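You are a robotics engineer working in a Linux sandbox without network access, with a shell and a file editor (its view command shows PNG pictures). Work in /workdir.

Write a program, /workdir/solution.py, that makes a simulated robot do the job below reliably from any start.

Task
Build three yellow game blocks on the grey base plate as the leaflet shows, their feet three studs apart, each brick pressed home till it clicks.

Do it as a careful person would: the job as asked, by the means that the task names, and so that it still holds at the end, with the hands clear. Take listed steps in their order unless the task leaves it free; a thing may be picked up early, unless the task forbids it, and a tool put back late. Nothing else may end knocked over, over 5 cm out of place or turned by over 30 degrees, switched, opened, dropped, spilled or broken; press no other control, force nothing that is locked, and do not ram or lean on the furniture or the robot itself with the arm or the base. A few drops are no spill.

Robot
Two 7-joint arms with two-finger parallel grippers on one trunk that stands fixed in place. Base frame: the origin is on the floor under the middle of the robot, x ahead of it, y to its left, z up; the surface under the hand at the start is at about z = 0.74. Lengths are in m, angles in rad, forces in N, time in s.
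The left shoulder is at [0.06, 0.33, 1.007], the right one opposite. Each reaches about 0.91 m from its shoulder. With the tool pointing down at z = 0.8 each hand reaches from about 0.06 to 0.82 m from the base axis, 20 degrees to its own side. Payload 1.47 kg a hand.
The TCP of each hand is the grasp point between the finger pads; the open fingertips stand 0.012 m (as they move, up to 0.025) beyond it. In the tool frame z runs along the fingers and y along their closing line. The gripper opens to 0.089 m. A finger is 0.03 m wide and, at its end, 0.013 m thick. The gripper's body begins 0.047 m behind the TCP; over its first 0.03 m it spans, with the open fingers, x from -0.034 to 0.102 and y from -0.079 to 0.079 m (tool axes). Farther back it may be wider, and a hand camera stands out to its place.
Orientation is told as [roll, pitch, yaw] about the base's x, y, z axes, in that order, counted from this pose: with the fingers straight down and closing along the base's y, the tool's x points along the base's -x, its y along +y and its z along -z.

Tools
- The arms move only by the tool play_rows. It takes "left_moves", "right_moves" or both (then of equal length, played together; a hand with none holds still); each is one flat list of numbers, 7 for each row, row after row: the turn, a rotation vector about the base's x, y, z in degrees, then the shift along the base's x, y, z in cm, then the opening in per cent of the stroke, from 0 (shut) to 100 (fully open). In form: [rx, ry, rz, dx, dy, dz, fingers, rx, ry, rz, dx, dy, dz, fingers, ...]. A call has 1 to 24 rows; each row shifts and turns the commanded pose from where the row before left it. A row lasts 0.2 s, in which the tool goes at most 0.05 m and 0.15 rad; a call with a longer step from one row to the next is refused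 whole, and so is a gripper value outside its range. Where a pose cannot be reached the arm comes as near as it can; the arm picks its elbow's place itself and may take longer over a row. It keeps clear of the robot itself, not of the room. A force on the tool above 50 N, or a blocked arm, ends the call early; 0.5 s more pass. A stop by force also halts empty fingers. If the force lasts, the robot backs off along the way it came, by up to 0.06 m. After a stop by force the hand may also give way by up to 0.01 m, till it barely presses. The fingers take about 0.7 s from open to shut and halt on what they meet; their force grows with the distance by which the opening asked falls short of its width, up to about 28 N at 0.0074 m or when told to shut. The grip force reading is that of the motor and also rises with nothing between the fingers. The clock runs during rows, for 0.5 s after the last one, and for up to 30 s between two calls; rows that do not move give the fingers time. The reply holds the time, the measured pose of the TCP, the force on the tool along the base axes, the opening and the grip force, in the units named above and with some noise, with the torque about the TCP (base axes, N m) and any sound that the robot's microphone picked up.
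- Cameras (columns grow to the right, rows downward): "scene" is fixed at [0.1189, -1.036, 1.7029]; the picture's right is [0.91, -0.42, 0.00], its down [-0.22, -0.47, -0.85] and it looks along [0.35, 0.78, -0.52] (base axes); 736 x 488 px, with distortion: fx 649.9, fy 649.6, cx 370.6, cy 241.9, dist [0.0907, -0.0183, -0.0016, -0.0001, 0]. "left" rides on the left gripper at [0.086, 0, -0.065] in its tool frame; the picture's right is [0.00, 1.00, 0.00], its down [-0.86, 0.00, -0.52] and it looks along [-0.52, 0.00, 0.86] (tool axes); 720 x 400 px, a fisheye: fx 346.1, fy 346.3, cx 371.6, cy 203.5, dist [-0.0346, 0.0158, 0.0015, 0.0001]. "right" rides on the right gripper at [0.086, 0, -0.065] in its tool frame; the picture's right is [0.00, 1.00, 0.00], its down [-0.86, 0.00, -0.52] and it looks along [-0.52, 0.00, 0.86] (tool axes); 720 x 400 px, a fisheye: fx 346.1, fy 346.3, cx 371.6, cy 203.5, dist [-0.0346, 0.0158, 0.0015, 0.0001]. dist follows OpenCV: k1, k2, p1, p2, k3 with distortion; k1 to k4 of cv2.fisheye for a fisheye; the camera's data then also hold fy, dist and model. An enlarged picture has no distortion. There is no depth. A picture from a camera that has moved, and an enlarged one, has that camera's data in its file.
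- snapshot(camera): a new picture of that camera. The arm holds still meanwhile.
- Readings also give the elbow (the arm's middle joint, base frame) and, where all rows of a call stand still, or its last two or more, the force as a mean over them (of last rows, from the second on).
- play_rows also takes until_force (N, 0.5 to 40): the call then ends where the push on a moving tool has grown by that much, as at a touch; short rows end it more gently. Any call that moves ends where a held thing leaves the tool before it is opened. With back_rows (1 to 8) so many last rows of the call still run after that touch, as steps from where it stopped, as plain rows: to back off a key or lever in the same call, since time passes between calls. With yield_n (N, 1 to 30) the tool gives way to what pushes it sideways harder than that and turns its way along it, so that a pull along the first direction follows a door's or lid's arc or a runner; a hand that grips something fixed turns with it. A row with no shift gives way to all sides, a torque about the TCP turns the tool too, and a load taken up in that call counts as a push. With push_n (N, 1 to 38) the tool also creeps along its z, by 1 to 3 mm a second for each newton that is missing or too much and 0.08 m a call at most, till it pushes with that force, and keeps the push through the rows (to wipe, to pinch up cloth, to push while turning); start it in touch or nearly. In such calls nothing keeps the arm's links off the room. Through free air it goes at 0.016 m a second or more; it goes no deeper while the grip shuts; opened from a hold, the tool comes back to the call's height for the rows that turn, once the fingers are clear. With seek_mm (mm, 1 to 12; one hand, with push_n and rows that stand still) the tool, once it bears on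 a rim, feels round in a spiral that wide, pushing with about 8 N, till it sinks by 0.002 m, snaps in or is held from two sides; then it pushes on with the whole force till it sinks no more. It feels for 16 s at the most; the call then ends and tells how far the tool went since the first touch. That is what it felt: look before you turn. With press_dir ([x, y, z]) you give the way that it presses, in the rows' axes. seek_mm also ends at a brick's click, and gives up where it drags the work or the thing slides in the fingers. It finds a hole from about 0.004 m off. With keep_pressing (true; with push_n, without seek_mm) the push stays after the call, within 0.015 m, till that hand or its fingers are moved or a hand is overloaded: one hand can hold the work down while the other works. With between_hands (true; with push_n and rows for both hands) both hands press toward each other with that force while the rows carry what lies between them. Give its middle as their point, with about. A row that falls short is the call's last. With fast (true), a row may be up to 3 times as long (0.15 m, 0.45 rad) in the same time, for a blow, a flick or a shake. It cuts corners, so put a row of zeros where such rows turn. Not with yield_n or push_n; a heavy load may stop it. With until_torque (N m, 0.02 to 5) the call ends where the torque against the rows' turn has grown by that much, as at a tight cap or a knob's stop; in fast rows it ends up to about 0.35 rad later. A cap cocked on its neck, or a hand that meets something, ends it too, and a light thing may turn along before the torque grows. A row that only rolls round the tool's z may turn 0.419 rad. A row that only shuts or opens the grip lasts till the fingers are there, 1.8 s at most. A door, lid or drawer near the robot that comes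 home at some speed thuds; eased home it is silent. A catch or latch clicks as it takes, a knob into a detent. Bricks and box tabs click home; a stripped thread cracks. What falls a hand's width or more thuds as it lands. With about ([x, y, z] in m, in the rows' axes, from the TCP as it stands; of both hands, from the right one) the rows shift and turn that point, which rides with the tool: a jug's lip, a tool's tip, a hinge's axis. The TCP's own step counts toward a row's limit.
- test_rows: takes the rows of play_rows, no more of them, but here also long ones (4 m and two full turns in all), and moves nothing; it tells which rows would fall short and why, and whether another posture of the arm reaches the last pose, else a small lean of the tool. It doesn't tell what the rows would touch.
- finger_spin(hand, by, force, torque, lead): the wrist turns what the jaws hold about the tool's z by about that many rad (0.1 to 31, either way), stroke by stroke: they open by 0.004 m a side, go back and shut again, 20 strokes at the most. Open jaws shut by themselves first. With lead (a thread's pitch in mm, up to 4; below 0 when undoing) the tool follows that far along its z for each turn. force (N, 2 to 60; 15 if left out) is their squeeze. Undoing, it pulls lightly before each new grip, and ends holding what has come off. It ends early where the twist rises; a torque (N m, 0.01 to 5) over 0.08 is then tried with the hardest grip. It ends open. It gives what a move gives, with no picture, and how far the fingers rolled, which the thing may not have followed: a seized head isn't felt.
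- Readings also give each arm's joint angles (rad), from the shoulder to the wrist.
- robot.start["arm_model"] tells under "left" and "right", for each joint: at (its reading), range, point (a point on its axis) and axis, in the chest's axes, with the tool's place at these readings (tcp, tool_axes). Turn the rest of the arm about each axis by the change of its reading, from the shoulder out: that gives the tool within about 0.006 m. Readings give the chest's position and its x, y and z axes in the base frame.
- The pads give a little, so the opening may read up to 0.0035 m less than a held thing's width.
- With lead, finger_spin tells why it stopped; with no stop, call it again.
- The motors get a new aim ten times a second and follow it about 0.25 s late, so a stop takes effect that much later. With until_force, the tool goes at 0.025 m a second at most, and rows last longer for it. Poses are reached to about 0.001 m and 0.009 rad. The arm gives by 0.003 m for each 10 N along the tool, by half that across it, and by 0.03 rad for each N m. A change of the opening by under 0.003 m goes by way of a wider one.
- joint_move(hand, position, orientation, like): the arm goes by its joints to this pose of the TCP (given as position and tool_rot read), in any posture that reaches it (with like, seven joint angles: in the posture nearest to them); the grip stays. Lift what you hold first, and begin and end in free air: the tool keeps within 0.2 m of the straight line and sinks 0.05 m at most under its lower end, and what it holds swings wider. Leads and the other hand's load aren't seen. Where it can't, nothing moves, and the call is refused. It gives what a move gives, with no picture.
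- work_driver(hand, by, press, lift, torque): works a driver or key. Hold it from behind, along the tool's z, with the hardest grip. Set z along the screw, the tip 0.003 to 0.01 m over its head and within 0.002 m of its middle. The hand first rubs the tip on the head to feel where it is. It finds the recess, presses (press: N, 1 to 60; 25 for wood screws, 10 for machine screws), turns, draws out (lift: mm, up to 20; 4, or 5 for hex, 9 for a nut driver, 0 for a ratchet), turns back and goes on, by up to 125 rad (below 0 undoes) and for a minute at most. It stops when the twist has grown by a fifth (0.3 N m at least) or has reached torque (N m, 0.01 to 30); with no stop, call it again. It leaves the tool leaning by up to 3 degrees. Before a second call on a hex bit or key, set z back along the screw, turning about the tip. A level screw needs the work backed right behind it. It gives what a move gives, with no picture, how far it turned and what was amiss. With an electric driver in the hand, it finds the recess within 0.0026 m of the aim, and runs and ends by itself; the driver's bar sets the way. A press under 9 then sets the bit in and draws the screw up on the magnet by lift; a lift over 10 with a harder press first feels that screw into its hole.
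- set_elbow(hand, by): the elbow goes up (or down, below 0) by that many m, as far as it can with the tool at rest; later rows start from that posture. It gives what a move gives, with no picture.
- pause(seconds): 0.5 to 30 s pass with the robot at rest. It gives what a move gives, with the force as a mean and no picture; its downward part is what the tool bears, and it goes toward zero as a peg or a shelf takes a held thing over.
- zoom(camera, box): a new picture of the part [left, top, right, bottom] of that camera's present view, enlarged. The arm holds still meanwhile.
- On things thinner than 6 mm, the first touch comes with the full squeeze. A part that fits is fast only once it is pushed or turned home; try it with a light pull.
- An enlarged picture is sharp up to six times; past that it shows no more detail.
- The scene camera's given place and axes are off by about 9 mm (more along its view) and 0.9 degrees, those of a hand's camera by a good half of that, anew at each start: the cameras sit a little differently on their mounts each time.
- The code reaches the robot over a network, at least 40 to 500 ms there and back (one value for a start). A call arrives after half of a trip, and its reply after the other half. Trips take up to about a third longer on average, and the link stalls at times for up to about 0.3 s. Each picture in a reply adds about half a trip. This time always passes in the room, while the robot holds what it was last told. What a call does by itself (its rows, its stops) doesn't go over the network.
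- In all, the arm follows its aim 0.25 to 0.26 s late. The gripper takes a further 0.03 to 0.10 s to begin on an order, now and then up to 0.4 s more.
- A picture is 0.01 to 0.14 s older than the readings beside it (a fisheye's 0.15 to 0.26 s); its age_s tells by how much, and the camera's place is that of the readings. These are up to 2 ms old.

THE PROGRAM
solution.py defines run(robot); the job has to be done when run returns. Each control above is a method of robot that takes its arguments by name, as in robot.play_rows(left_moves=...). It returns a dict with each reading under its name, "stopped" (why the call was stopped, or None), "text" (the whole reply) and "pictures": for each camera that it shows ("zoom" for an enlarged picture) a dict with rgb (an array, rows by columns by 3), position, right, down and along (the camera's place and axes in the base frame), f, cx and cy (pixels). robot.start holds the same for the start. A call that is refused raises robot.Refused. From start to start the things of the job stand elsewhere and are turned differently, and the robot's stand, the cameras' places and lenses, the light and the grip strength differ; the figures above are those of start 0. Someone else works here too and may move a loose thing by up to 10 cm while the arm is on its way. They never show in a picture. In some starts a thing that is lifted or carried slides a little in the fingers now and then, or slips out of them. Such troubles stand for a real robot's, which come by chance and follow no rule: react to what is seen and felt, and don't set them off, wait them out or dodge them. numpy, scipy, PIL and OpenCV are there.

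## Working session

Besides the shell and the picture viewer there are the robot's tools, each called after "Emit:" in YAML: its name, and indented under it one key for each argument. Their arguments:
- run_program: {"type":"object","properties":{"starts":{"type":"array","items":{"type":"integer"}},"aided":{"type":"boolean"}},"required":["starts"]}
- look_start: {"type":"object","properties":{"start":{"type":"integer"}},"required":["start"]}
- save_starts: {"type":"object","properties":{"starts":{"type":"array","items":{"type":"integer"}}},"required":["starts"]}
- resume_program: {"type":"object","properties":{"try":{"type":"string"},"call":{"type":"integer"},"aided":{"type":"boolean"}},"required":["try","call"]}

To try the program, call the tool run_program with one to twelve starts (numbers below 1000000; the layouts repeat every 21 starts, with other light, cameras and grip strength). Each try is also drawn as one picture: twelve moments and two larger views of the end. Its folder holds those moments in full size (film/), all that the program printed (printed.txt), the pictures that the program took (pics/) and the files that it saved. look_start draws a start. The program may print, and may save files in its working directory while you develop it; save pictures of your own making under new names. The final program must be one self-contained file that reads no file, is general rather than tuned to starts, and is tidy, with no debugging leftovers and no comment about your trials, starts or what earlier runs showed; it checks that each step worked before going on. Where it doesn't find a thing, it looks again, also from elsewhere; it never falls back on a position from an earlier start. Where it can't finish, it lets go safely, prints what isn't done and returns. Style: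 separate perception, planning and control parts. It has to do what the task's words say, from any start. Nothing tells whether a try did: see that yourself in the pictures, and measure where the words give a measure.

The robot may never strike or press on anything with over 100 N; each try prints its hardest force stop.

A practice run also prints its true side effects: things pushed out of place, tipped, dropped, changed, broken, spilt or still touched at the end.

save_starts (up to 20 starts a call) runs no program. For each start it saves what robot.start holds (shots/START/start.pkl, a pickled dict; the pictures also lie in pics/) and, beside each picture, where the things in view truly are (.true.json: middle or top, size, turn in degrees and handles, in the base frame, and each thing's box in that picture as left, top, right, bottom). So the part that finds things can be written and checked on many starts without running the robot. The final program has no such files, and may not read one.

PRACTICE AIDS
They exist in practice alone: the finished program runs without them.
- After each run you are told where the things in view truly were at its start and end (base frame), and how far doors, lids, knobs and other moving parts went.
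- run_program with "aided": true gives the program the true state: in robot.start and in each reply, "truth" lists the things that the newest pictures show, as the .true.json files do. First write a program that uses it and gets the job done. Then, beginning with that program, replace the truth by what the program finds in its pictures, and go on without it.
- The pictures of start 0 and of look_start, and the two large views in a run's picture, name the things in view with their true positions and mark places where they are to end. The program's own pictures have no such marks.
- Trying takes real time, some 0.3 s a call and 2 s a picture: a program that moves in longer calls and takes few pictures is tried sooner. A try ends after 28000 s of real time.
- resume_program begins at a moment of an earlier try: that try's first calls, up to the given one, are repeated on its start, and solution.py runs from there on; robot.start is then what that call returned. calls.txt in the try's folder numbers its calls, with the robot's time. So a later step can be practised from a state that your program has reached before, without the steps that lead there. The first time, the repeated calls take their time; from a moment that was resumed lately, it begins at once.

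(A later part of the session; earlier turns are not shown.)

```bash
cd /workdir; cat dev/f6b_hands.py dev/f7_job.py
```

```text
class Porter(Crew):
    """Picks loose bricks up, puts them down, and shoves those that cannot be gripped."""

    def __init__(self, scout, *crew):
        super().__init__(*crew)
        self.scout = scout

    def take(self, grasp, choose, true):
        """Look at the brick from close, let choose plan the grasp anew, and take the brick if it still can."""
        arm, scene, picker = self.arm, self.scene, self.picker
        for _ in range(3):
            dbg('take', true, fmt(grasp.brick.pose), 'tool', fmt(grasp.tool), '%.3f %.2f' % (grasp.opening, grasp.cost))  # dbg
            self.travel(picker.look_pose(grasp), grasp.opening, below=grasp.tool)
            scene.loose.remove(grasp.brick)
            self.scout.note_bricks(arm.zoom(grasp.brick.middle, 0.06))
            brick = scene.brick_near(grasp.brick.middle, 0.02)
            if brick is None:
                picker.failed.append(grasp.tool)
                raise Setback("the brick is not where it was")
            if not brick.sure:
                break
            better = choose([brick])
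            if better is None:
                break
            grasp, step = better, step_between(arm.tool, picker.look_pose(better))
            if np.linalg.norm(step[:3]) < 0.015 and np.linalg.norm(step[3:]) < 0.3:
                self.grip(grasp, true)
                return
        picker.failed.append(grasp.tool)

    def grip(self, grasp, true):
        """Go down to the brick and shut the fingers on it; if true, measure how it is held."""
        arm, scene = self.arm, self.scene
        look = self.picker.look_pose(grasp)
        if apart(look, arm.tool) > 0.004 or abs(grasp.opening - arm.opening) > 0.001:
            arm.follow([arm.tool, look], grasp.opening)
        self.picker.failed.append(grasp.tool)
        if arm.feel_to(lifted(grasp.tool, 0.003), 4):
            raise Setback("the fingers met something on the way down")
        arm.settle_at(grasp.tool)
        arm.set_opening(0.0)
        arm.wait()
        dbg('   gripped', arm.width, arm.grip_force, arm.force)  # dbg
        if not -0.004 < arm.width - grasp.span < (0.002 if true else 0.006):
            raise Setback("the fingers did not close on the brick as planned")
        scene.hold = Hold(self.measured_hold(grasp.brick) if true else grasp.held, arm.width, true)
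        scene.loose.remove(grasp.brick)
        self.picker.failed.pop()

    def measured_hold(self, brick):
        """The pose in the tool frame of a gripped brick that still stands on the table."""
        view = self.arm.zoom(brick.middle, 0.03)
        off_middle = view.tool[:3, 1] * ((brick.middle - view.tool[:3, 3]) @ view.tool[:3, 1])
        place, quality = fit_brick(view, pose(-off_middle * (1, 1, 0)) @ brick.pose, [], 0.002, np.radians([-3, 0, 3]))
        dbg('   held q %.2f' % quality, fmt(inverse(brick.pose) @ place))  # dbg
        if quality < GOOD_FIT:
            raise Setback("the brick is not between the fingers as planned")
        return inverse(view.tool) @ place

    def put_down(self):
        """Put the held brick on a free spot of the table, studs up as far as the wrist allows."""
        arm, scene, hold = self.arm, self.scene, self.scene.hold
        down = self.picker.free_spot(hold.pose, hold.span, arm.tool)
        if down is None:
            self.let_go()
            raise Setback("the table has no free spot")
        dbg('put down', fmt(down.brick.pose), down.brick.sure, 'tool', fmt(down.tool))  # dbg
        self.travel(self.planner.raised(down.tool, hold.span, 0.035), below=down.tool)
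        self.scout.note_bricks(arm.zoom(down.brick.middle, 0.08))
        if self.picker.is_possible(down):
            arm.feel_to(lifted(down.tool, -0.0005), 2)
            arm.set_opening(down.opening)
            scene.hold = None
            scene.loose.append(down.brick)

    def let_go(self):
        """Lower the held brick till it touches whatever is below, and release it."""
        arm, scene = self.arm, self.scene
        arm.feel_to(lifted(arm.tool, scene.table_z - arm.tool[2, 3]), 2)
        arm.set_opening(arm.width + 0.008)
        scene.hold = None

    def move(self, brick):
        """Take a brick that lies amiss, as it was just seen from all round, or else shove it."""
        grasp = self.picker.to_move([brick], self.arm.tool) if brick.sure else None
        if grasp is None or self.picker.distrust(grasp.tool) > 1:
            self.shove(brick)
        else:
            dbg('move', fmt(grasp.tool), '%.3f %.3f %.2f' % (grasp.span, grasp.opening, grasp.cost))  # dbg
            self.travel(self.picker.look_pose(grasp), grasp.opening, below=grasp.tool)
            self.grip(grasp, False)

    def shove(self, brick):
        stroke = self.picker.stroke(brick)
        if stroke is None:
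            raise Setback("a brick can be neither gripped nor shoved")
        first, last = stroke
        dbg('shove', fmt(first), fmt(last))  # dbg
        self.travel(self.planner.raised(first, 0.0), 0.0, below=first)
        self.picker.failed.append(first)
        self.scene.stale = True
        if not self.arm.feel_to(first, 3):
            self.arm.feel_to(last, 3)


class Fitter(Crew):
    """Starts the held brick on the studs of the next slot, and presses it home."""

    MOST_TRIES = 20
    HOVER = 0.007               # height over its seat from which a brick is lowered
    PERCH = 0.0014              # height of a brick that is started on the studs but not home
    STARTING_FORCE = 11.0       # well below what makes a brick slide in the fingers
    PRESSING_FORCES = (29.0, 33.0, 37.0, 41.0, 45.0)

    def __init__(self, scout, *crew):
        super().__init__(*crew)
        self.scout = scout
        self.presses = 0            # on the brick that was started last

    def best_seat(self):
        """The way round to put the held brick in the next slot that turns the wrist least, or None."""
        scene = self.scene

        def roll(seat):
            tool = scene.plate @ seat @ inverse(scene.hold.pose)
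            return abs(self.kinematics.posture(lifted(tool, 0.0015))[6] - self.arm.joints[6])

        return min(self.picker.seats(scene.todo[0], scene.hold.pose, self.planner.obstacles()), key=roll, default=None)

    def away_from_neighbour(self, seat):
        """The direction from a brick that lies right beside seat, or zero."""
        for other in self.scene.built:
            between = (seat - other)[:3, 3]
            if abs(between[2]) < 0.001 and np.linalg.norm(between) < 2.5 * PITCH:
                return self.scene.plate[:3, :3] @ unit(between)
        return np.zeros(3)

    def set_on(self, seat):
        """Carry the held brick over seat, and go on to start it on the studs if all is as it was."""
        arm, scene, hold = self.arm, self.scene, self.scene.hold
        goal = scene.plate @ seat @ inverse(hold.pose)
        dbg('set on', len(scene.built), fmt(goal))  # dbg
        self.travel(self.planner.raised(goal, hold.span, 0.02), below=goal)
        view = arm.zoom((scene.plate @ seat)[:3, 3], 0.1)
        self.scout.note_plate(view, scene.held_boxes(view, 0.002), wide=True)
        self.scout.note_bricks(view)
        slide, seat = slide_of(view, hold.pose), self.best_seat()
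        dbg('   slide %.2f' % (slide * 1000), arm.width)  # dbg
        if slide > 0.0007:
            print("The brick has slid in the fingers.")
            hold.true = False
        elif seat is not None and apart(scene.plate @ seat @ inverse(hold.pose), goal) < 0.008:
            self.start_on_studs(seat)

    def start_on_studs(self, seat):
        """Bring the brick onto the studs, press it as far as the grip bears, and let go."""
        arm, scene, hold = self.arm, self.scene, self.scene.hold
        above = pose(0.002 * self.away_from_neighbour(seat) + self.HOVER * UP) @ scene.plate @ seat
        hold.true = False
        if arm.feel_to(above @ inverse(hold.pose), 4):
            raise Setback("the brick met something on the way down")
        arm.wait()
        unloaded = arm.force[2]
        if not self.align(seat):
            print("The brick does not sit true; it is gripped anew.")
            return
        give = self.kinematics.give(arm.joints, (scene.plate @ seat)[:3, 3])
        arm.nudge([pose_step(-0.0012 * UP), *[-give * (self.STARTING_FORCE - 2) / 3] * 3])
        dbg('   pre', arm.force - (0, 0, unloaded), arm.clicks, fmt(inverse(scene.plate @ seat) @ arm.tool @ hold.pose))  # dbg
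        arm.nudge([give * max(0.0, arm.force[2] - unloaded - 1) / 2] * 2)
        arm.set_opening(self.picker.RELEASE_OPENING)
        scene.hold, scene.perched, self.presses = None, seat, 0

    def align(self, seat):
        """Set the brick lightly on the studs till it happens to sit true.

        The arm scatters by more than the studs allow, and the loose plate follows any sliding, so each
        try begins afresh from above, in a slightly different posture.
        """
        arm, scene, hold = self.arm, self.scene, self.scene.hold
        first_posture, fix = arm.joints, np.array([0, 0, STUD_HEIGHT - 0.0003, 0])
        for attempt in range(self.MOST_TRIES):
            place = scene.plate @ seat
            goal = place @ flat_pose(*fix) @ inverse(hold.pose)
            posture = first_posture + 0.04 * np.sin(2.4 * attempt) * np.eye(7)[2]
            arm.settle_at(lifted(arm.tool if attempt else goal, 0.003), posture)
            arm.settle_at(goal, posture)
            arm.wait()
            limit = 0.00022 + 0.00001 * attempt
            error = flat_error(place, arm.tool @ hold.pose)
            dbg('   try', error * (1000, 1000, 1000, 57.3), arm.force, '%.3f' % arm.joints[2])  # dbg
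            if stud_miss(error) < limit + 0.0001 or attempt % 4 == 0:
                error = self.scout.seating_error(seat)
                if error is None or stud_miss(error - flat_error(scene.plate @ seat, arm.tool @ hold.pose)) > 0.001:
                    return False
                if stud_miss(error) < limit and error[2] < STUD_HEIGHT + 0.0001:
                    return True
            error[2] = max(0.0, error[2] - STUD_HEIGHT + 0.0001)
            fix = fix - error * max(0.3, 1 / (attempt + 1.5))
        return False

    def pressing_pose(self, seat):
        """The pose in which the shut fingertips touch the studs of the perched brick, clear of its neighbour."""
        place = self.scene.plate @ seat
        tips = place[:3, 3] + UP * (self.PERCH + BRICK[2] + STUD_HEIGHT) + 0.0065 * self.away_from_neighbour(seat)
        poses = [tool_pose(tips + UP * fingertip_reach(0.0), yaw_of(place) + side * np.pi / 2) for side in (-1, 1)]
        poses = [T for T in poses if self.planner.reaches(T) and self.planner.is_clear(T, 0.0, [])]
        if not poses:
            raise Setback("the brick cannot be reached for pressing")
        return min(poses, key=lambda T: abs(wrap(yaw_of(T) - yaw_of(self.arm.tool))))

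    def press_home(self):
        """Press the perched brick home if it sits true; unless it is heard and seen to go home, it is in doubt."""
        arm, scene, seat, opening = self.arm, self.scene, self.scene.perched, self.picker.RELEASE_OPENING
        scene.perched, self.presses = None, self.presses + 1
        touching = self.pressing_pose(seat)
        self.travel(self.planner.raised(touching, opening, 0.012), opening, below=touching)
        error = self.scout.seating_error(seat, self.PERCH)
        if error is not None and stud_miss(error) < 0.0006 and self.press(self.pressing_pose(seat)):
            error = self.scout.seating_error(seat, 0.0)
            if error is not None and stud_miss(error) < 0.0005:
                scene.note_built()
                print(f"Brick {len(scene.built)} clicked home.")
                return
        print(f"Brick {len(scene.built) + 1} may not be home.")
        scene.loose.append(Brick(lifted(scene.plate @ seat, self.PERCH), sure=False))

    def press(self, touching):
        """Press harder and harder, allowing for the arm's give; True if there was a click."""
        arm, clicks = self.arm, self.arm.clicks
        arm.set_opening(0.0)
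        arm.settle_at(lifted(touching, 0.001))
        give = self.kinematics.give(arm.joints, apply(touching, UP * fingertip_reach(0.0)))
        arm.nudge([pose_step(-0.002 * UP)])
        for force in self.PRESSING_FORCES:
            load = force - arm.force[2]
            count = 1 + int(abs(load) / 4)
            arm.play([-give * load / count] * count + [arm.STILL] * 3)
            dbg('   press', arm.force, arm.clicks - clicks, str(arm.stopped)[40:90], fmt(inverse(touching) @ arm.tool))  # dbg
            if arm.clicks > clicks or arm.stopped:
                break
        arm.play([give * max(0.0, arm.force[2]) / 3] * 3 + [pose_step(0.012 * UP)])
        return arm.clicks > clicks


# ============================================================================================
# The job
# ============================================================================================

class Job:
    """Fetches, seats and presses one brick after another; after a setback it looks at the table anew."""

    MOST_SETBACKS = 30
    MOST_STEPS = 300

    def __init__(self, robot):
        self.robot, self.arm, self.scene = robot, Arm(robot), Scene()
        self.planner = Planner(Kinematics(robot.start), self.scene)
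        self.picker = GraspPlanner(self.planner)
        crew = (self.arm, self.scene, self.planner, self.picker)
        self.scout = Scout(*crew)
        self.porter, self.fitter = Porter(self.scout, *crew), Fitter(self.scout, *crew)

    def run(self):
        park_right_arm(self.robot)
        self.build()
        self.finish()

    def build(self):
        setbacks = 0
        for _ in range(self.MOST_STEPS):
            if not self.scene.todo or setbacks > self.MOST_SETBACKS:
                return
            try:
                self.step()
            except Setback as setback:
                print(f"Setback at brick {len(self.scene.built) + 1}: {setback}.")
                setbacks, self.scene.stale = setbacks + 1, True

    def step(self):
        """Do the one thing that the scene calls for next."""
        arm, scene = self.arm, self.scene
        doubts = [brick for brick in scene.loose if not (brick.sure and scene.is_upright(brick))]
        if scene.room is None:
            self.scout.unfold(View(self.robot.start["pictures"]["left"], arm.mount, STROKE))
        elif scene.stale:
            self.check_hand()
            self.scout.take_stock()
        elif scene.perched is not None:
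            self.fitter.press_home()
        elif scene.hold is not None:
            seat = self.fitter.best_seat() if scene.hold.true else None
            self.porter.put_down() if seat is None else self.fitter.set_on(seat)
        elif doubts:
            self.resolve(doubts[0])
        else:
            self.fetch(scene.todo[0])

    def check_hand(self):
        """Find out whether the brick is still held; anything else between the fingers is released."""
        arm, scene = self.arm, self.scene
        if arm.opening == 0:
            arm.set_opening(0.0)
            arm.wait()
        if scene.hold is not None and abs(arm.width - scene.hold.span) > 0.004:
            scene.hold = None
        if scene.hold is None and arm.opening == 0 and arm.width > 0.004:
            arm.set_opening(min(STROKE, arm.width + 0.008))

    def fetch(self, slot):
        """Take a brick for slot, or else one that has to be moved first."""
        scene, picker, planner = self.scene, self.picker, self.planner

        def for_building(bricks):
            return picker.to_build(slot, bricks, self.arm.tool)

        def for_moving(bricks):
            return picker.to_move(bricks, self.arm.tool)

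        if not scene.loose:
            raise Setback("no loose brick is in sight")
        grasp = for_building(scene.loose)
        if grasp is not None:
            self.porter.take(grasp, for_building, True)
            return
        if not picker.is_open(slot, planner.obstacles(loose=False)):
            raise Setback("the hand has no room at the plate")
        awkward = sorted(scene.loose, key=lambda brick: apart(brick.pose, scene.plate @ slot))
        if not picker.is_open(slot, planner.obstacles()):
            awkward = awkward[:1]
        grasp = for_moving(awkward)
        if grasp is None:
            self.porter.shove(awkward[0])
        else:
            self.porter.take(grasp, for_moving, False)

    def resolve(self, doubt):
        """Look at a doubtful brick from all round, and deal with it as it lies."""
        scene = self.scene
        doubt.sure = False
        amiss = self.scout.examine(doubt)
        if not amiss:
            return
        brick = max(amiss, key=lambda brick: (brick.sure, brick.middle[2]))
        error = flat_error(scene.plate @ scene.todo[0], brick.pose)
        error[3] = wrap(error[3], np.pi)
        on_seat = brick.sure and brick.pose[2, 2] > 0.997 and stud_miss(error) < 0.0004
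        dbg('   resolve', on_seat, error * (1000, 1000, 1000, 57.3))  # dbg
        if on_seat and abs(error[2]) < 0.0005:
            scene.loose.remove(brick)
            scene.note_built()
            print(f"Brick {len(scene.built)} is seen to be home.")
        elif on_seat and error[2] < 1.5 * STUD_HEIGHT and self.fitter.presses < 2:
            scene.loose.remove(brick)
            scene.perched = scene.todo[0]
        else:
            self.porter.move(brick)

    def finish(self):
        """Let go of what is held, check the blocks, take the hand away, and tell what is not done."""
        arm, scene = self.arm, self.scene
        try:
            self.check_hand()
            if scene.hold is not None:
                self.porter.let_go()
            if not scene.todo:
                errors = self.scout.tower_errors()
                print(f"The blocks' tops are {', '.join(f'{1000 * error:.1f}' for error in errors)} mm from their places.")
                if max(errors) > 0.0008:
                    print("Not done: a block does not stand as the leaflet shows.")
        except Setback as setback:
            print(f"The last check failed: {setback}.")
        try:
            if scene.room is not None:
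                self.scout.travel(self.planner.survey_poses()[1], STROKE)
        except Setback as setback:
            print(f"The hand could not be taken away: {setback}.")
        if scene.todo:
            print(f"Not done: {len(scene.todo)} of the {len(scene.todo) + len(scene.built)} bricks are not on the plate.")
        else:
            print("All three blocks are built.")


def run(robot):
    Job(robot).run()
```

```bash
cd /workdir; cat dev/f4c_pick.py dev/f4b_plan.py
```

```text
@dataclass
class Style:
    """How the hand meets a brick."""
    axis: int = 0           # the brick's axis along the closing line: 0 for its ends, 1 for its sides
    offset: float = 0.0     # of the brick from the middle of the pads, as a part of its width
    lean: float = 0.0       # of the tool
    skew: float = 0.0       # of the closing line against the brick
    rise: float = 0.0       # of the fingertips over their usual height

    @property
    def cost(self):
        return 0.16 * abs(self.offset) + 0.3 * abs(self.lean) + (1.5 - self.axis) * abs(self.skew) + 50 * self.rise


@dataclass
class Grasp:
    """A way to take a brick: the tool's pose, the opening on the way down, and the width gripped."""
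    brick: Brick
    tool: np.ndarray
    opening: float
    span: float
    cost: float = 0.0

    @property
    def held(self):
        """The brick's pose in the tool frame once the fingers have squared it."""
        held = inverse(self.tool) @ self.brick.pose
        axis = np.abs(held[1, :3]).argmax()
        line = held[:3, axis] * np.sign(held[1, axis])
        angle = np.arccos(min(1.0, line[1]))
        middle = pose(apply(held, UP * BRICK[2] / 2))
        return middle @ pose(rotation=turn(np.cross(line, (0, 1, 0)) / np.sinc(angle / np.pi))) @ inverse(middle) @ held


class GraspPlanner:
    """Chooses which brick to take and how, and where the tool is when it puts the brick down.

    Building needs the brick's ends and an upright tool; the largest offset leaves the pads clear of a
    brick beside the held one.  For moving a brick out of an awkward place any grasp will do.
    """

    BUILDING = [Style(offset=offset) for offset in (0.0, 0.33, -0.33, 0.66, -0.66)]
    MOVING = [Style(axis, offset, np.radians(lean), np.radians(skew), rise)
              for axis in (0, 1) for skew in (0, 12, -12, 25, -25)
              for offset, lean in ((0, 0), (0.66, 0), (-0.66, 0), (0, 15), (0, -15), (0, 30), (0, -30), (0.5, 30), (-0.5, -30),
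                                   (0, -38), (-0.3, -38), (0, 45), (0.3, 45), (0, 60), (0.25, 60), (0.45, 60))
              for rise in ((0.0,) if lean else (0.0, 0.004))]
    LEANS = np.radians(np.arange(-38, 61, 7))
    RELEASE_OPENING = 0.040
    LOOK_HEIGHT = 0.045

    def __init__(self, planner):
        self.planner, self.scene = planner, planner.scene
        self.failed = []            # tool poses that led to nothing

    def distrust(self, tool):
        return sum(np.abs(tool - T).max() < 0.03 for T in self.failed)

    # ---- taking a brick

    def grasps(self, brick, styles):
        """The grasps of those styles, whether or not there is room for them."""
        bottom = BRICK_SHAPE.box(brick.pose, studs=True).corners()[:, 2].min()
        for style, flip in itertools.product(styles, (0, np.pi)):
            line, span, width = brick.pose[:3, style.axis], BRICK[style.axis], BRICK[1 - style.axis]
            if abs(line[2]) > 0.35:
                continue
            yaw = np.arctan2(-line[0], line[1]) + flip + style.skew
            R = tool_pose((0, 0, 0), yaw, style.lean)[:3, :3]
            # The pads' lowest corner goes where the part of them that meets the brick is balanced.
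            side, slope = (-1 if style.lean > 0 else 1), max(abs(np.tan(style.lean)), 1e-6)
            reach = min(PAD_HALF_WIDTH, 0.0024 * (1 / slope - slope))
            corner = brick.middle - turn(UP * yaw)[:, 0] * (side * reach - style.offset * width)
            corner[2] = bottom + style.rise + (0.0018 if style.lean else TIP_HEIGHT)
            tool = pose(corner - R @ (side * PAD_HALF_WIDTH, 0, fingertip_reach(span)), R)
            opening = span * np.cos(style.skew) + width * abs(np.sin(style.skew)) + BRICK[2] * abs(line[2])
            cost = style.cost + self.distrust(tool)
            if brick.pose[2, 2] < 0.9:
                cost += self.landing(Grasp(brick, tool, opening, span).held)[1]
            yield Grasp(brick, tool, opening + 0.010, span, cost)
            yield Grasp(brick, tool, opening + 0.006, span, cost + 0.15)

    def look_pose(self, grasp):
        return self.planner.raised(grasp.tool @ pose((0, 0, -self.LOOK_HEIGHT)), grasp.opening)

    def is_possible(self, grasp):
        planner, look = self.planner, self.look_pose(grasp)
        obstacles = planner.obstacles(but=grasp.brick)
        halfway = pose((look - grasp.tool)[:3, 3] / 3) @ grasp.tool
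        return (all(planner.is_clear(grasp.tool, width, obstacles) for width in (grasp.opening, grasp.span))
                and planner.is_clear(halfway, grasp.opening, obstacles) and planner.is_clear(look, grasp.opening, [])
                and planner.reaches(grasp.tool) and planner.reaches(look))

    def cheapest(self, grasps, tool, wanted=lambda grasp: True):
        """The best of the grasps that are possible, for a hand that is now at tool; or None."""
        joints = self.planner.kinematics.posture(tool)
        roll = 0.0 if joints is None else joints[6]

        def cost(grasp):
            return grasp.cost + apart(grasp.tool, tool) + 0.03 * abs(wrap(roll + yaw_of(grasp.tool) - yaw_of(tool)) - roll)

        return next((grasp for grasp in sorted(grasps, key=cost) if self.is_possible(grasp) and wanted(grasp)), None)

    def to_build(self, slot, bricks, tool):
        """A grasp of one of the bricks with which it can go straight to slot, or None."""
        def fits(grasp):
            return any(True for _ in self.seats(slot, grasp.held, self.planner.obstacles(but=grasp.brick)))

        upright = filter(self.scene.is_upright, bricks)
        return self.cheapest((grasp for brick in upright for grasp in self.grasps(brick, self.BUILDING)), tool, fits)

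    def to_move(self, bricks, tool):
        """A grasp of one of the bricks that serves to put it elsewhere, or None."""
        return self.cheapest((grasp for brick in bricks for grasp in self.grasps(brick, self.MOVING)), tool)

    # ---- putting it on the plate

    def seats(self, slot, held, obstacles):
        """The slot turned either way round, as far as the hand can put the held brick there."""
        for seat in (slot, slot @ flat_pose(0, 0, 0, np.pi)):
            tool = lifted(self.scene.plate @ seat @ inverse(held), 0.0015)
            if (all(self.planner.is_clear(tool, width, obstacles) for width in (BRICK[0], self.RELEASE_OPENING))
                    and self.planner.reaches(tool) and self.planner.reaches(self.planner.raised(tool, BRICK[0], 0.02))):
                yield seat

    def is_open(self, slot, obstacles):
        """Whether a brick could be put in slot."""
        brick = Brick(self.scene.plate @ slot)
        return any(True for grasp in self.grasps(brick, self.BUILDING) for _ in self.seats(slot, grasp.held, obstacles))

    # ---- putting it on the table

    def landing(self, held):
        """How to let go of the held brick over the origin so that it best falls on its feet.

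        Gives the tool's pose and the risk.  A brick that is upside down first gets onto its side.
        """
        level = np.clip(np.arctan2(held[0, 2], -held[2, 2]), self.LEANS[0], self.LEANS[-1])
        leans = np.append(self.LEANS, level)
        ups = np.stack([np.sin(leans), 0 * leans, -np.cos(leans)])
        tips = np.array([(side * PAD_HALF_WIDTH, 0, fingertip_reach(BRICK[1])) for side in (-1, 1)])
        lowest = (BRICK_SHAPE.box(held).corners() @ ups).min(axis=0)
        heights = np.maximum(0.0012 - (tips @ ups).min(axis=0), -lowest)
        tilts = np.degrees(np.arccos(np.clip(held[:3, 2] @ ups, -1, 1)))
        risks = np.interp(tilts, (0, 35, 55, 105, 120), (0, 0.3, 1.2, 1.3, 2.5)) + 15 * (heights + lowest)
        k = risks.argmin()
        tool = tool_pose(UP * heights[k], 0.0, leans[k])
        tool[:2, 3] -= apply(tool @ held, UP * BRICK[2] / 2)[:2]
        return tool, risks[k]

    def free_spot(self, held, span, tool):
        """A grasp in reverse that leaves the held brick where it can be taken for building, or None."""
        scene, planner = self.scene, self.planner
        spots = scene.room.raster(0.01).at(scene.table_z).reshape(-1, 3)
        space = np.min([scene.room.depth(spots) - 0.01, *(box.distance(spots) for box in planner.obstacles())], axis=0)
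        cost = (np.linalg.norm(spots - tool[:3, 3], axis=1) - 20 * np.minimum(space, 0.05)
                + 5 * np.maximum(0, 0.13 - scene.room.wall.depth(spots)) + 5 * np.maximum(0, spots[:, 0] - 0.66))
        landing, risk = self.landing(held)
        for k in np.argsort(cost)[:300]:
            for swing in np.radians([0, 45, -45, 90, -90, 135, -135, 180]) if space[k] > 0.022 else ():
                there = flat_pose(*spots[k, :2], scene.table_z, yaw_of(tool) + swing) @ landing
                length = (there @ held)[:3, 0]
                brick = Brick(flat_pose(*spots[k, :2], scene.table_z, np.arctan2(length[1], length[0])), risk < 0.1)
                down = Grasp(brick, there, span + 0.012, span)
                if self.distrust(there) == 0 and self.is_possible(down):
                    if sum(map(self.is_possible, self.grasps(brick, self.BUILDING[3:]))) > 5:
                        return down
        return None

    # ---- shoving a brick that cannot be gripped

    def shoves(self, brick, obstacles):
        """Shifts that take the brick off the plate, each with a cost for what it meets on the way."""
        scene = self.scene
        core = BRICK_SHAPE.box(lifted(brick.pose, 0.001), -0.002).skin(0.006)
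        for heading in yaw_of(scene.plate) + np.radians(np.arange(0, 360, 15)):
            way = turn(UP * heading)[:, 0]
            length = next((s for s in np.arange(0.025, 0.2, 0.005) if scene.plate_gap(core + s * way).min() > 0.012), 0.2)
            trail = core + np.arange(0, length, 0.004)[:, None, None] * way
            jammed = np.min([box.distance(trail) for box in obstacles], axis=0) < 0
            nearer = min(0.05, scene.room.depth(brick.middle) + 0.01) - scene.room.depth(brick.middle + length * way)
            yield length * way, length + 0.05 * jammed.mean(axis=1).sum() + 5 * max(0.0, nearer)

    def stroke(self, brick):
        """The first and the last pose of a stroke of the shut fingertips that shoves the brick, or None."""
        planner, corners = self.planner, BRICK_SHAPE.box(brick.pose, studs=True).corners()
        obstacles, bottom, top = planner.obstacles(but=brick), corners[:, 2].min(), corners[:, 2].max()
        strokes = []
        for shift, cost in self.shoves(brick, obstacles):
            way = unit(shift)
            rear = brick.middle + way * ((corners - brick.middle) @ way).min()
            for quarter, aside, height in itertools.product(range(4), (0, 0.005, -0.005, 0.01, -0.01),
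                                                            np.arange(bottom + 0.0025, top - 0.001, 0.002)):
                behind = PAD_HALF_WIDTH + 0.003 if quarter % 2 == 0 else 0.012
                place = rear - behind * way + aside * np.cross(UP, way)
                first = tool_pose((*place[:2], height + fingertip_reach(0.0)), np.arctan2(way[1], way[0]) + quarter * np.pi / 2)
                extra = 0.01 * (quarter % 2 == 0) + 2 * abs(aside) + 4 * (height - bottom) + self.distrust(first)
                strokes.append((cost + extra, first, shift + 0.005 * way))
        for _, first, shift in sorted(strokes, key=lambda stroke: stroke[0]):
            poses = [pose(part * shift) @ first for part in np.linspace(0, 1, 2 + int(np.linalg.norm(shift) / 0.008))]
            if all(planner.is_clear(T, 0.0, obstacles) for T in poses) and planner.reaches(first) and planner.reaches(poses[-1]):
                return first, poses[-1]
        return None


class Planner:
    """Chooses tool poses and routes that keep the hand off the room and the things on the table."""

    WALL_MARGIN = 0.002
    LEAFLET_MARGIN = 0.012
    LEAFLET_SLOPE = 0.5
    BOARD_HEIGHT = 0.045

    def __init__(self, kinematics, scene):
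        self.kinematics = kinematics
        self.scene = scene
        self._skins = {}

    # ---- clearances

    def skin(self, width):
        """Points on the surface of the hand, in the tool frame."""
        key = round(width, 3)
        if key not in self._skins:
            fingers = finger_boxes(key)
            self._skins[key] = np.concatenate([*(box.skin(0.0035) for box in fingers[:2]),
                                               *(box.skin(0.006) for box in fingers[2:4]),
                                               *(box.skin(0.012) for box in (*fingers[4:], *BODY_BOXES))])
        return self._skins[key]

    def room_gaps(self, points):
        """How far the points stay from the wall and from the leaflet, less the margins."""
        room, height = self.scene.room, points[:, 2] - self.scene.table_z
        return (room.wall.depth(points).min() - self.WALL_MARGIN,
                (room.leaflet.depth(points) + self.LEAFLET_SLOPE * height).min() - self.LEAFLET_MARGIN)

    def obstacles(self, but=None, loose=True):
        scene = self.scene
        boxes = scene.loose_boxes(0.0025, but) if loose else []
        if scene.plate is not None:
            boxes += [PLATE_SHAPE.box(scene.plate, 0.001, studs=True), *scene.built_boxes(0.0008)]
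        return boxes

    def is_clear(self, tool, width, obstacles):
        points = apply(tool, self.skin(width))
        height = points[:, 2] - self.scene.table_z
        if height.min() < 0.001 or min(self.room_gaps(points)) < 0:
            return False
        if self.scene.room.board.depth(points[height < self.BOARD_HEIGHT]).min(initial=1) < 0.003:
            return False
        low = points[height < 0.05]
        if len(low) == 0:
            return True
        first, last = low.min(axis=0), low.max(axis=0)
        for box in obstacles:
            reach = np.abs(box.frame[:3, :3]) @ box.half
            if (box.centre + reach > first).all() and (box.centre - reach < last).all():
                if box.distance(low).min() < 0:
                    return False
        return True

    def arm_is_clear(self, joints):
        middles, radii = self.kinematics.housings(joints)
        return (self.scene.room.wall.depth(middles) > radii).all()

    def reaches(self, tool):
        """Whether the arm reaches the pose with its wrist and elbow clear of the wall."""
        joints = self.kinematics.posture(tool)
        return joints is not None and self.arm_is_clear(joints)

    def travel_level(self):
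        """The height that the hand and its load keep above on their way."""
        tops = [box.corners()[:, 2].max() for box in self.obstacles()]
        return max([self.scene.table_z + 0.018, *tops]) + 0.012

    def raised(self, tool, width, least=0.0):
        """The pose straight above tool from which the hand can travel."""
        lowest = apply(tool, self.skin(width))[:, 2].min() - TIP_HEIGHT
        return lifted(tool, max(least, self.travel_level() - lowest))

    def pushed_clear(self, tool, width, slack=0.0):
        """The pose moved as little as needed to clear the wall and the leaflet, and to travel."""
        room, tool = self.scene.room, self.raised(tool, width)
        for border, gap in zip((room.wall, room.leaflet), self.room_gaps(apply(tool, self.skin(width)))):
            tool[:2, 3] += border.inward * max(0, slack - gap)
        return tool

    # ---- routes

    def open_air(self):
        """A point in the middle of the arm's range, far from everything."""
        return np.array([0.55, self.scene.room.wall.point[1] - 0.3, self.scene.table_z + 0.16])

    def path(self, start, goal, swing, width, detour):
        """Tool poses from start up to the travel level and across to goal, turning by swing on the way.

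        detour (0 to 1) draws the path toward the middle of the arm's range and the tool toward upright.
        """
        middle, top = self.open_air(), self.raised(start, width)
        first, last = (rotvec_of(turn(-UP * yaw_of(T)) @ T[:3, :3] @ TOOL_DOWN.T) for T in (start, goal))
        length = apart(top, goal) + 0.1 * (abs(swing) + np.linalg.norm(last - first)) + 0.3 * detour
        poses = [start, top]
        for s in np.linspace(0, 1, 2 + int(length / 0.02))[1:-1]:
            straight, pull = (1 - s) * top[:3, 3] + s * goal[:3, 3], detour * np.sin(np.pi * s)
            tilt = (1 - pull) * ((1 - s) * first + s * last)
            T = pose(straight + pull * (middle - straight), turn(UP * (yaw_of(start) + s * swing)) @ turn(tilt) @ TOOL_DOWN)
            poses.append(self.pushed_clear(T, width, min(0.04, 0.5 * length * min(s, 1 - s))))
        return [*poses, goal]

    def postures_along(self, poses, joints):
        """The joint angles that the arm takes by itself along the poses, as far as they are safe."""
        postures = [joints]
        for T in poses[1:]:
            joints = self.kinematics.approach(T, joints)
            if joints is None or not self.kinematics.within_limits(joints, 0.1):
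                break
            if np.abs(joints - postures[-1]).max() > 0.6:
                break
            if not self.arm_is_clear(joints) and apart(T, poses[0]) > 0.06:
                break
            postures.append(joints)
        return postures

    def route(self, start, joints, goal, width, below=None):
        """The legs of a way to goal, each a list of poses with the posture to take first, or None.

        The elbow drifts as the hand turns, so it may have to be swung back on the way.
        below is a pose that the hand is to sink to afterwards.
        """
        final = self.kinematics.posture(goal)
        if final is None:
            return None
        short = wrap(yaw_of(goal) - yaw_of(start))
        swings = sorted((short, short - np.copysign(2 * np.pi, short)), key=lambda swing: abs(joints[6] + swing - final[6]))
        for detour, swing in itertools.product((0.0, 0.3, 0.8), swings):
            poses = self.path(start, goal, swing, width, detour)
            whole = poses if below is None else [*poses, below]
            forward = self.postures_along(whole, joints)
            if len(forward) == len(whole) and self.arm_is_clear(forward[-1]):
                if abs(Kinematics.swivel(self.kinematics.chain(forward[-1])[1]) - Kinematics.SWIVEL) < 0.25:
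                    return [(None, poses)]
            backward = dict(zip(range(len(poses) - 1, 0, -1), self.postures_along(poses[::-1], final)))
            shared = [k for k in backward if k < len(forward) and np.abs(forward[k] - backward[k]).max() < 1.5]
            if shared:
                k = shared[len(shared) // 2]
                stop = self.pushed_clear(lifted(poses[k], 0.015), width, 0.025)
                return [(None, [*poses[:k + 1], stop]), (backward[k], [stop, *poses[k:]])]
        return None

    def way_out(self, start, width):
        """The legs of a way from any posture to the usual one in the open air."""
        middle = lifted(tool_pose(self.open_air(), -np.pi), 0.06)
        return [(None, self.path(start, pose(middle[:3, 3], start[:3, :3]), 0.0, width, 0.0)),
                (self.kinematics.posture(middle), [middle, tool_pose(self.open_air(), -np.pi)])]

    def survey_poses(self, shift=0.0):
        """Poses from which the camera looks down on the right, middle and left part of the work area."""
        wall, front = self.scene.room.wall, self.scene.room.front
        return [tool_pose((min(0.58, front.point[0] + 0.2) + shift, wall.point[1] - inside, self.scene.table_z + 0.19),
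                          -np.pi / 2, np.radians(20)) for inside in (0.45, 0.29, 0.125)]

    def viewpoint(self, point, yaw, lean, distance=0.16):
        """A pose near the given turn and lean from which the camera sees point, or None."""
        spot = NOMINAL_MOUNT[:3, 3] + distance * np.array([-0.5, 0, 0.866])
        for swing, more in sorted(itertools.product(np.arange(-1.5, 1.6, 0.5), (0, 0.25, -0.25, 0.5)),
                                  key=lambda c: abs(c[0]) + 1.5 * abs(c[1])):
            R = tool_pose((0, 0, 0), yaw + swing, lean + more)[:3, :3]
            wanted = pose(point - R @ spot, R)
            tool = self.pushed_clear(wanted, STROKE, 0.01)
            if np.hypot(*(tool - wanted)[:2, 3]) < 0.3 * distance and self.reaches(tool):
                return tool
        return None
```

```bash
cd /workdir; awk '$1 ~ /^3[5-9][0-9]\// || $1 ~ /^4[0-4][0-9]\//' runs/028_start21/dbg.txt | cut -c1-220; ls runs/028_start21 runs/028_start21/film
```

```text
350/64 410s    plate q 0.82 [-0.02  0.54  0.  ][-0.    0.   -0.06] 497
350/64 410s    seat q 0.80 [0.04 0.1  1.4 ][0.   0.   0.08] guess [ 0.02 -0.6   1.4 ][ 0.   -0.    0.06]
354/64 417s    press [-1.86  0.48 26.97] 0  [ 0.19 -0.44  0.22][ 0.11  0.23 -0.03]
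355/64 419s    press [-1.27  0.15 31.7 ] 1  [ 0.5  -0.38  1.42][-0.11  0.11  0.03]
358/65 421s    plate q 0.84 [ 0.37 -0.67 -0.  ][-0.    0.    0.06] 504
358/65 421s    seat q 0.77 [ 0.04 -0.01  0.  ][0.   0.   0.01] guess [-0.37  0.73  0.  ][ 0.   -0.   -0.06]
358/65 421s ## Brick 7 clicked home.
358/65 421s take True [720.34 342.58 739.45][ -0.     0.   164.72] tool [720.34 342.58 766.51][74.72  0.  ] 0.042 0.00
365/66 432s    gripped 0.0315 28.2 [ 0.41 -0.27  1.48]
366/67 432s    held q 0.76 [-0.22 -0.2   0.  ][-0.   -0.   -0.35]
366/67 432s set on 7 [558.58  72.99 779.57][171.81  -0.05]
369/68 437s    plate q 0.64 [ 0.02 -0.29 -0.  ][-0.    0.    0.02] 1781
369/68 437s    slide 0.13 0.0315
374/68 443s    try [ 0.13 -0.09  1.55 -0.12] [0.24 0.16 0.09] -0.801
375/69 443s    plate q 0.77 [0.04 0.35 0.  ][-0.    0.   -0.03] 1135
375/69 443s    seat q 0.78 [-0.03 -0.14  1.43][ 0.   -0.    0.19] guess [-0.   -0.05  1.43][ 0.18  0.17 -0.09]
376/69 445s    pre [-1.54  0.33 11.53] 7 [-0.05  0.13  1.11][-0.07 -0.19 -0.09]
381/70 451s    plate q 0.81 [-0.33 -0.04  0.  ][-0.   -0.    0.18] 1156
381/70 451s    seat q 0.81 [-0.04  0.23  1.4 ][ 0.   -0.   -0.23] guess [ 0.04 -0.33  1.4 ][ 0.   -0.   -0.18]
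385/70 457s    press [ 0.61 -0.15 23.87] 1  [0.29 0.45 1.35][-0.11 -0.06  0.03]
388/71 460s    plate q 0.85 [ 2.46 -0.2   0.  ][-0.    0.    0.05] 547
388/71 460s    seat q 0.45 [-0.07  1.17 -0.  ][ 0.   -0.    0.66] guess [ 0.2   2.46 -0.  ][-0.   -0.   -0.05]
388/71 460s ## Brick 8 may not be home.
401/74 480s    plate q 0.60 [-0.1  -0.09  0.  ][-0.    0.   -0.04] 2362
401/74 480s    level [-0.05 -0.08  0.15][-0.    0.    0.02]
401/74 480s take True [538.69 321.96 739.45][-0.    0.   57.48] tool [543.09 319.16 766.51][-32.52   0.  ] 0.042 0.05
408/75 492s    gripped 0.0315 28.1 [-0.25  0.33 -0.09]
409/76 492s    held q 0.69 [0.4  0.08 0.  ][-0.   -0.   -0.01]
409/76 492s set on 7 [551.4   74.39 779.69][172.06  -0.12]
414/77 501s    plate q 0.57 [ 0.17 -0.09 -0.  ][-0.    0.    0.05] 1788
414/77 501s    slide 0.21 0.0315
415/77 504s ## Setback at brick 8: the brick met something on the way down.
433/81 526s    located [] [502.   376.   739.45][  0.   0. 180.]
436/82 531s    located [] [502.   376.   739.45][  0.   0. 180.]
441/83 541s    located [] [502.   376.   739.45][  0.   0. 180.]
441/83 541s ## Setback at brick 8: the plate is not found from close.
runs/028_start21:
calls.txt
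dbg.txt
film
film.png
log.pkl
pics
printed.txt
solution.py
states.pkl

runs/028_start21/film:
00_0s.png
01_36s.png
02_78s.png
03_113s.png
04_160s.png
05_222s.png
06_278s.png
07_387s.png
08_531s.png
09_661s.png
10_773s.png
11_889s.png
```

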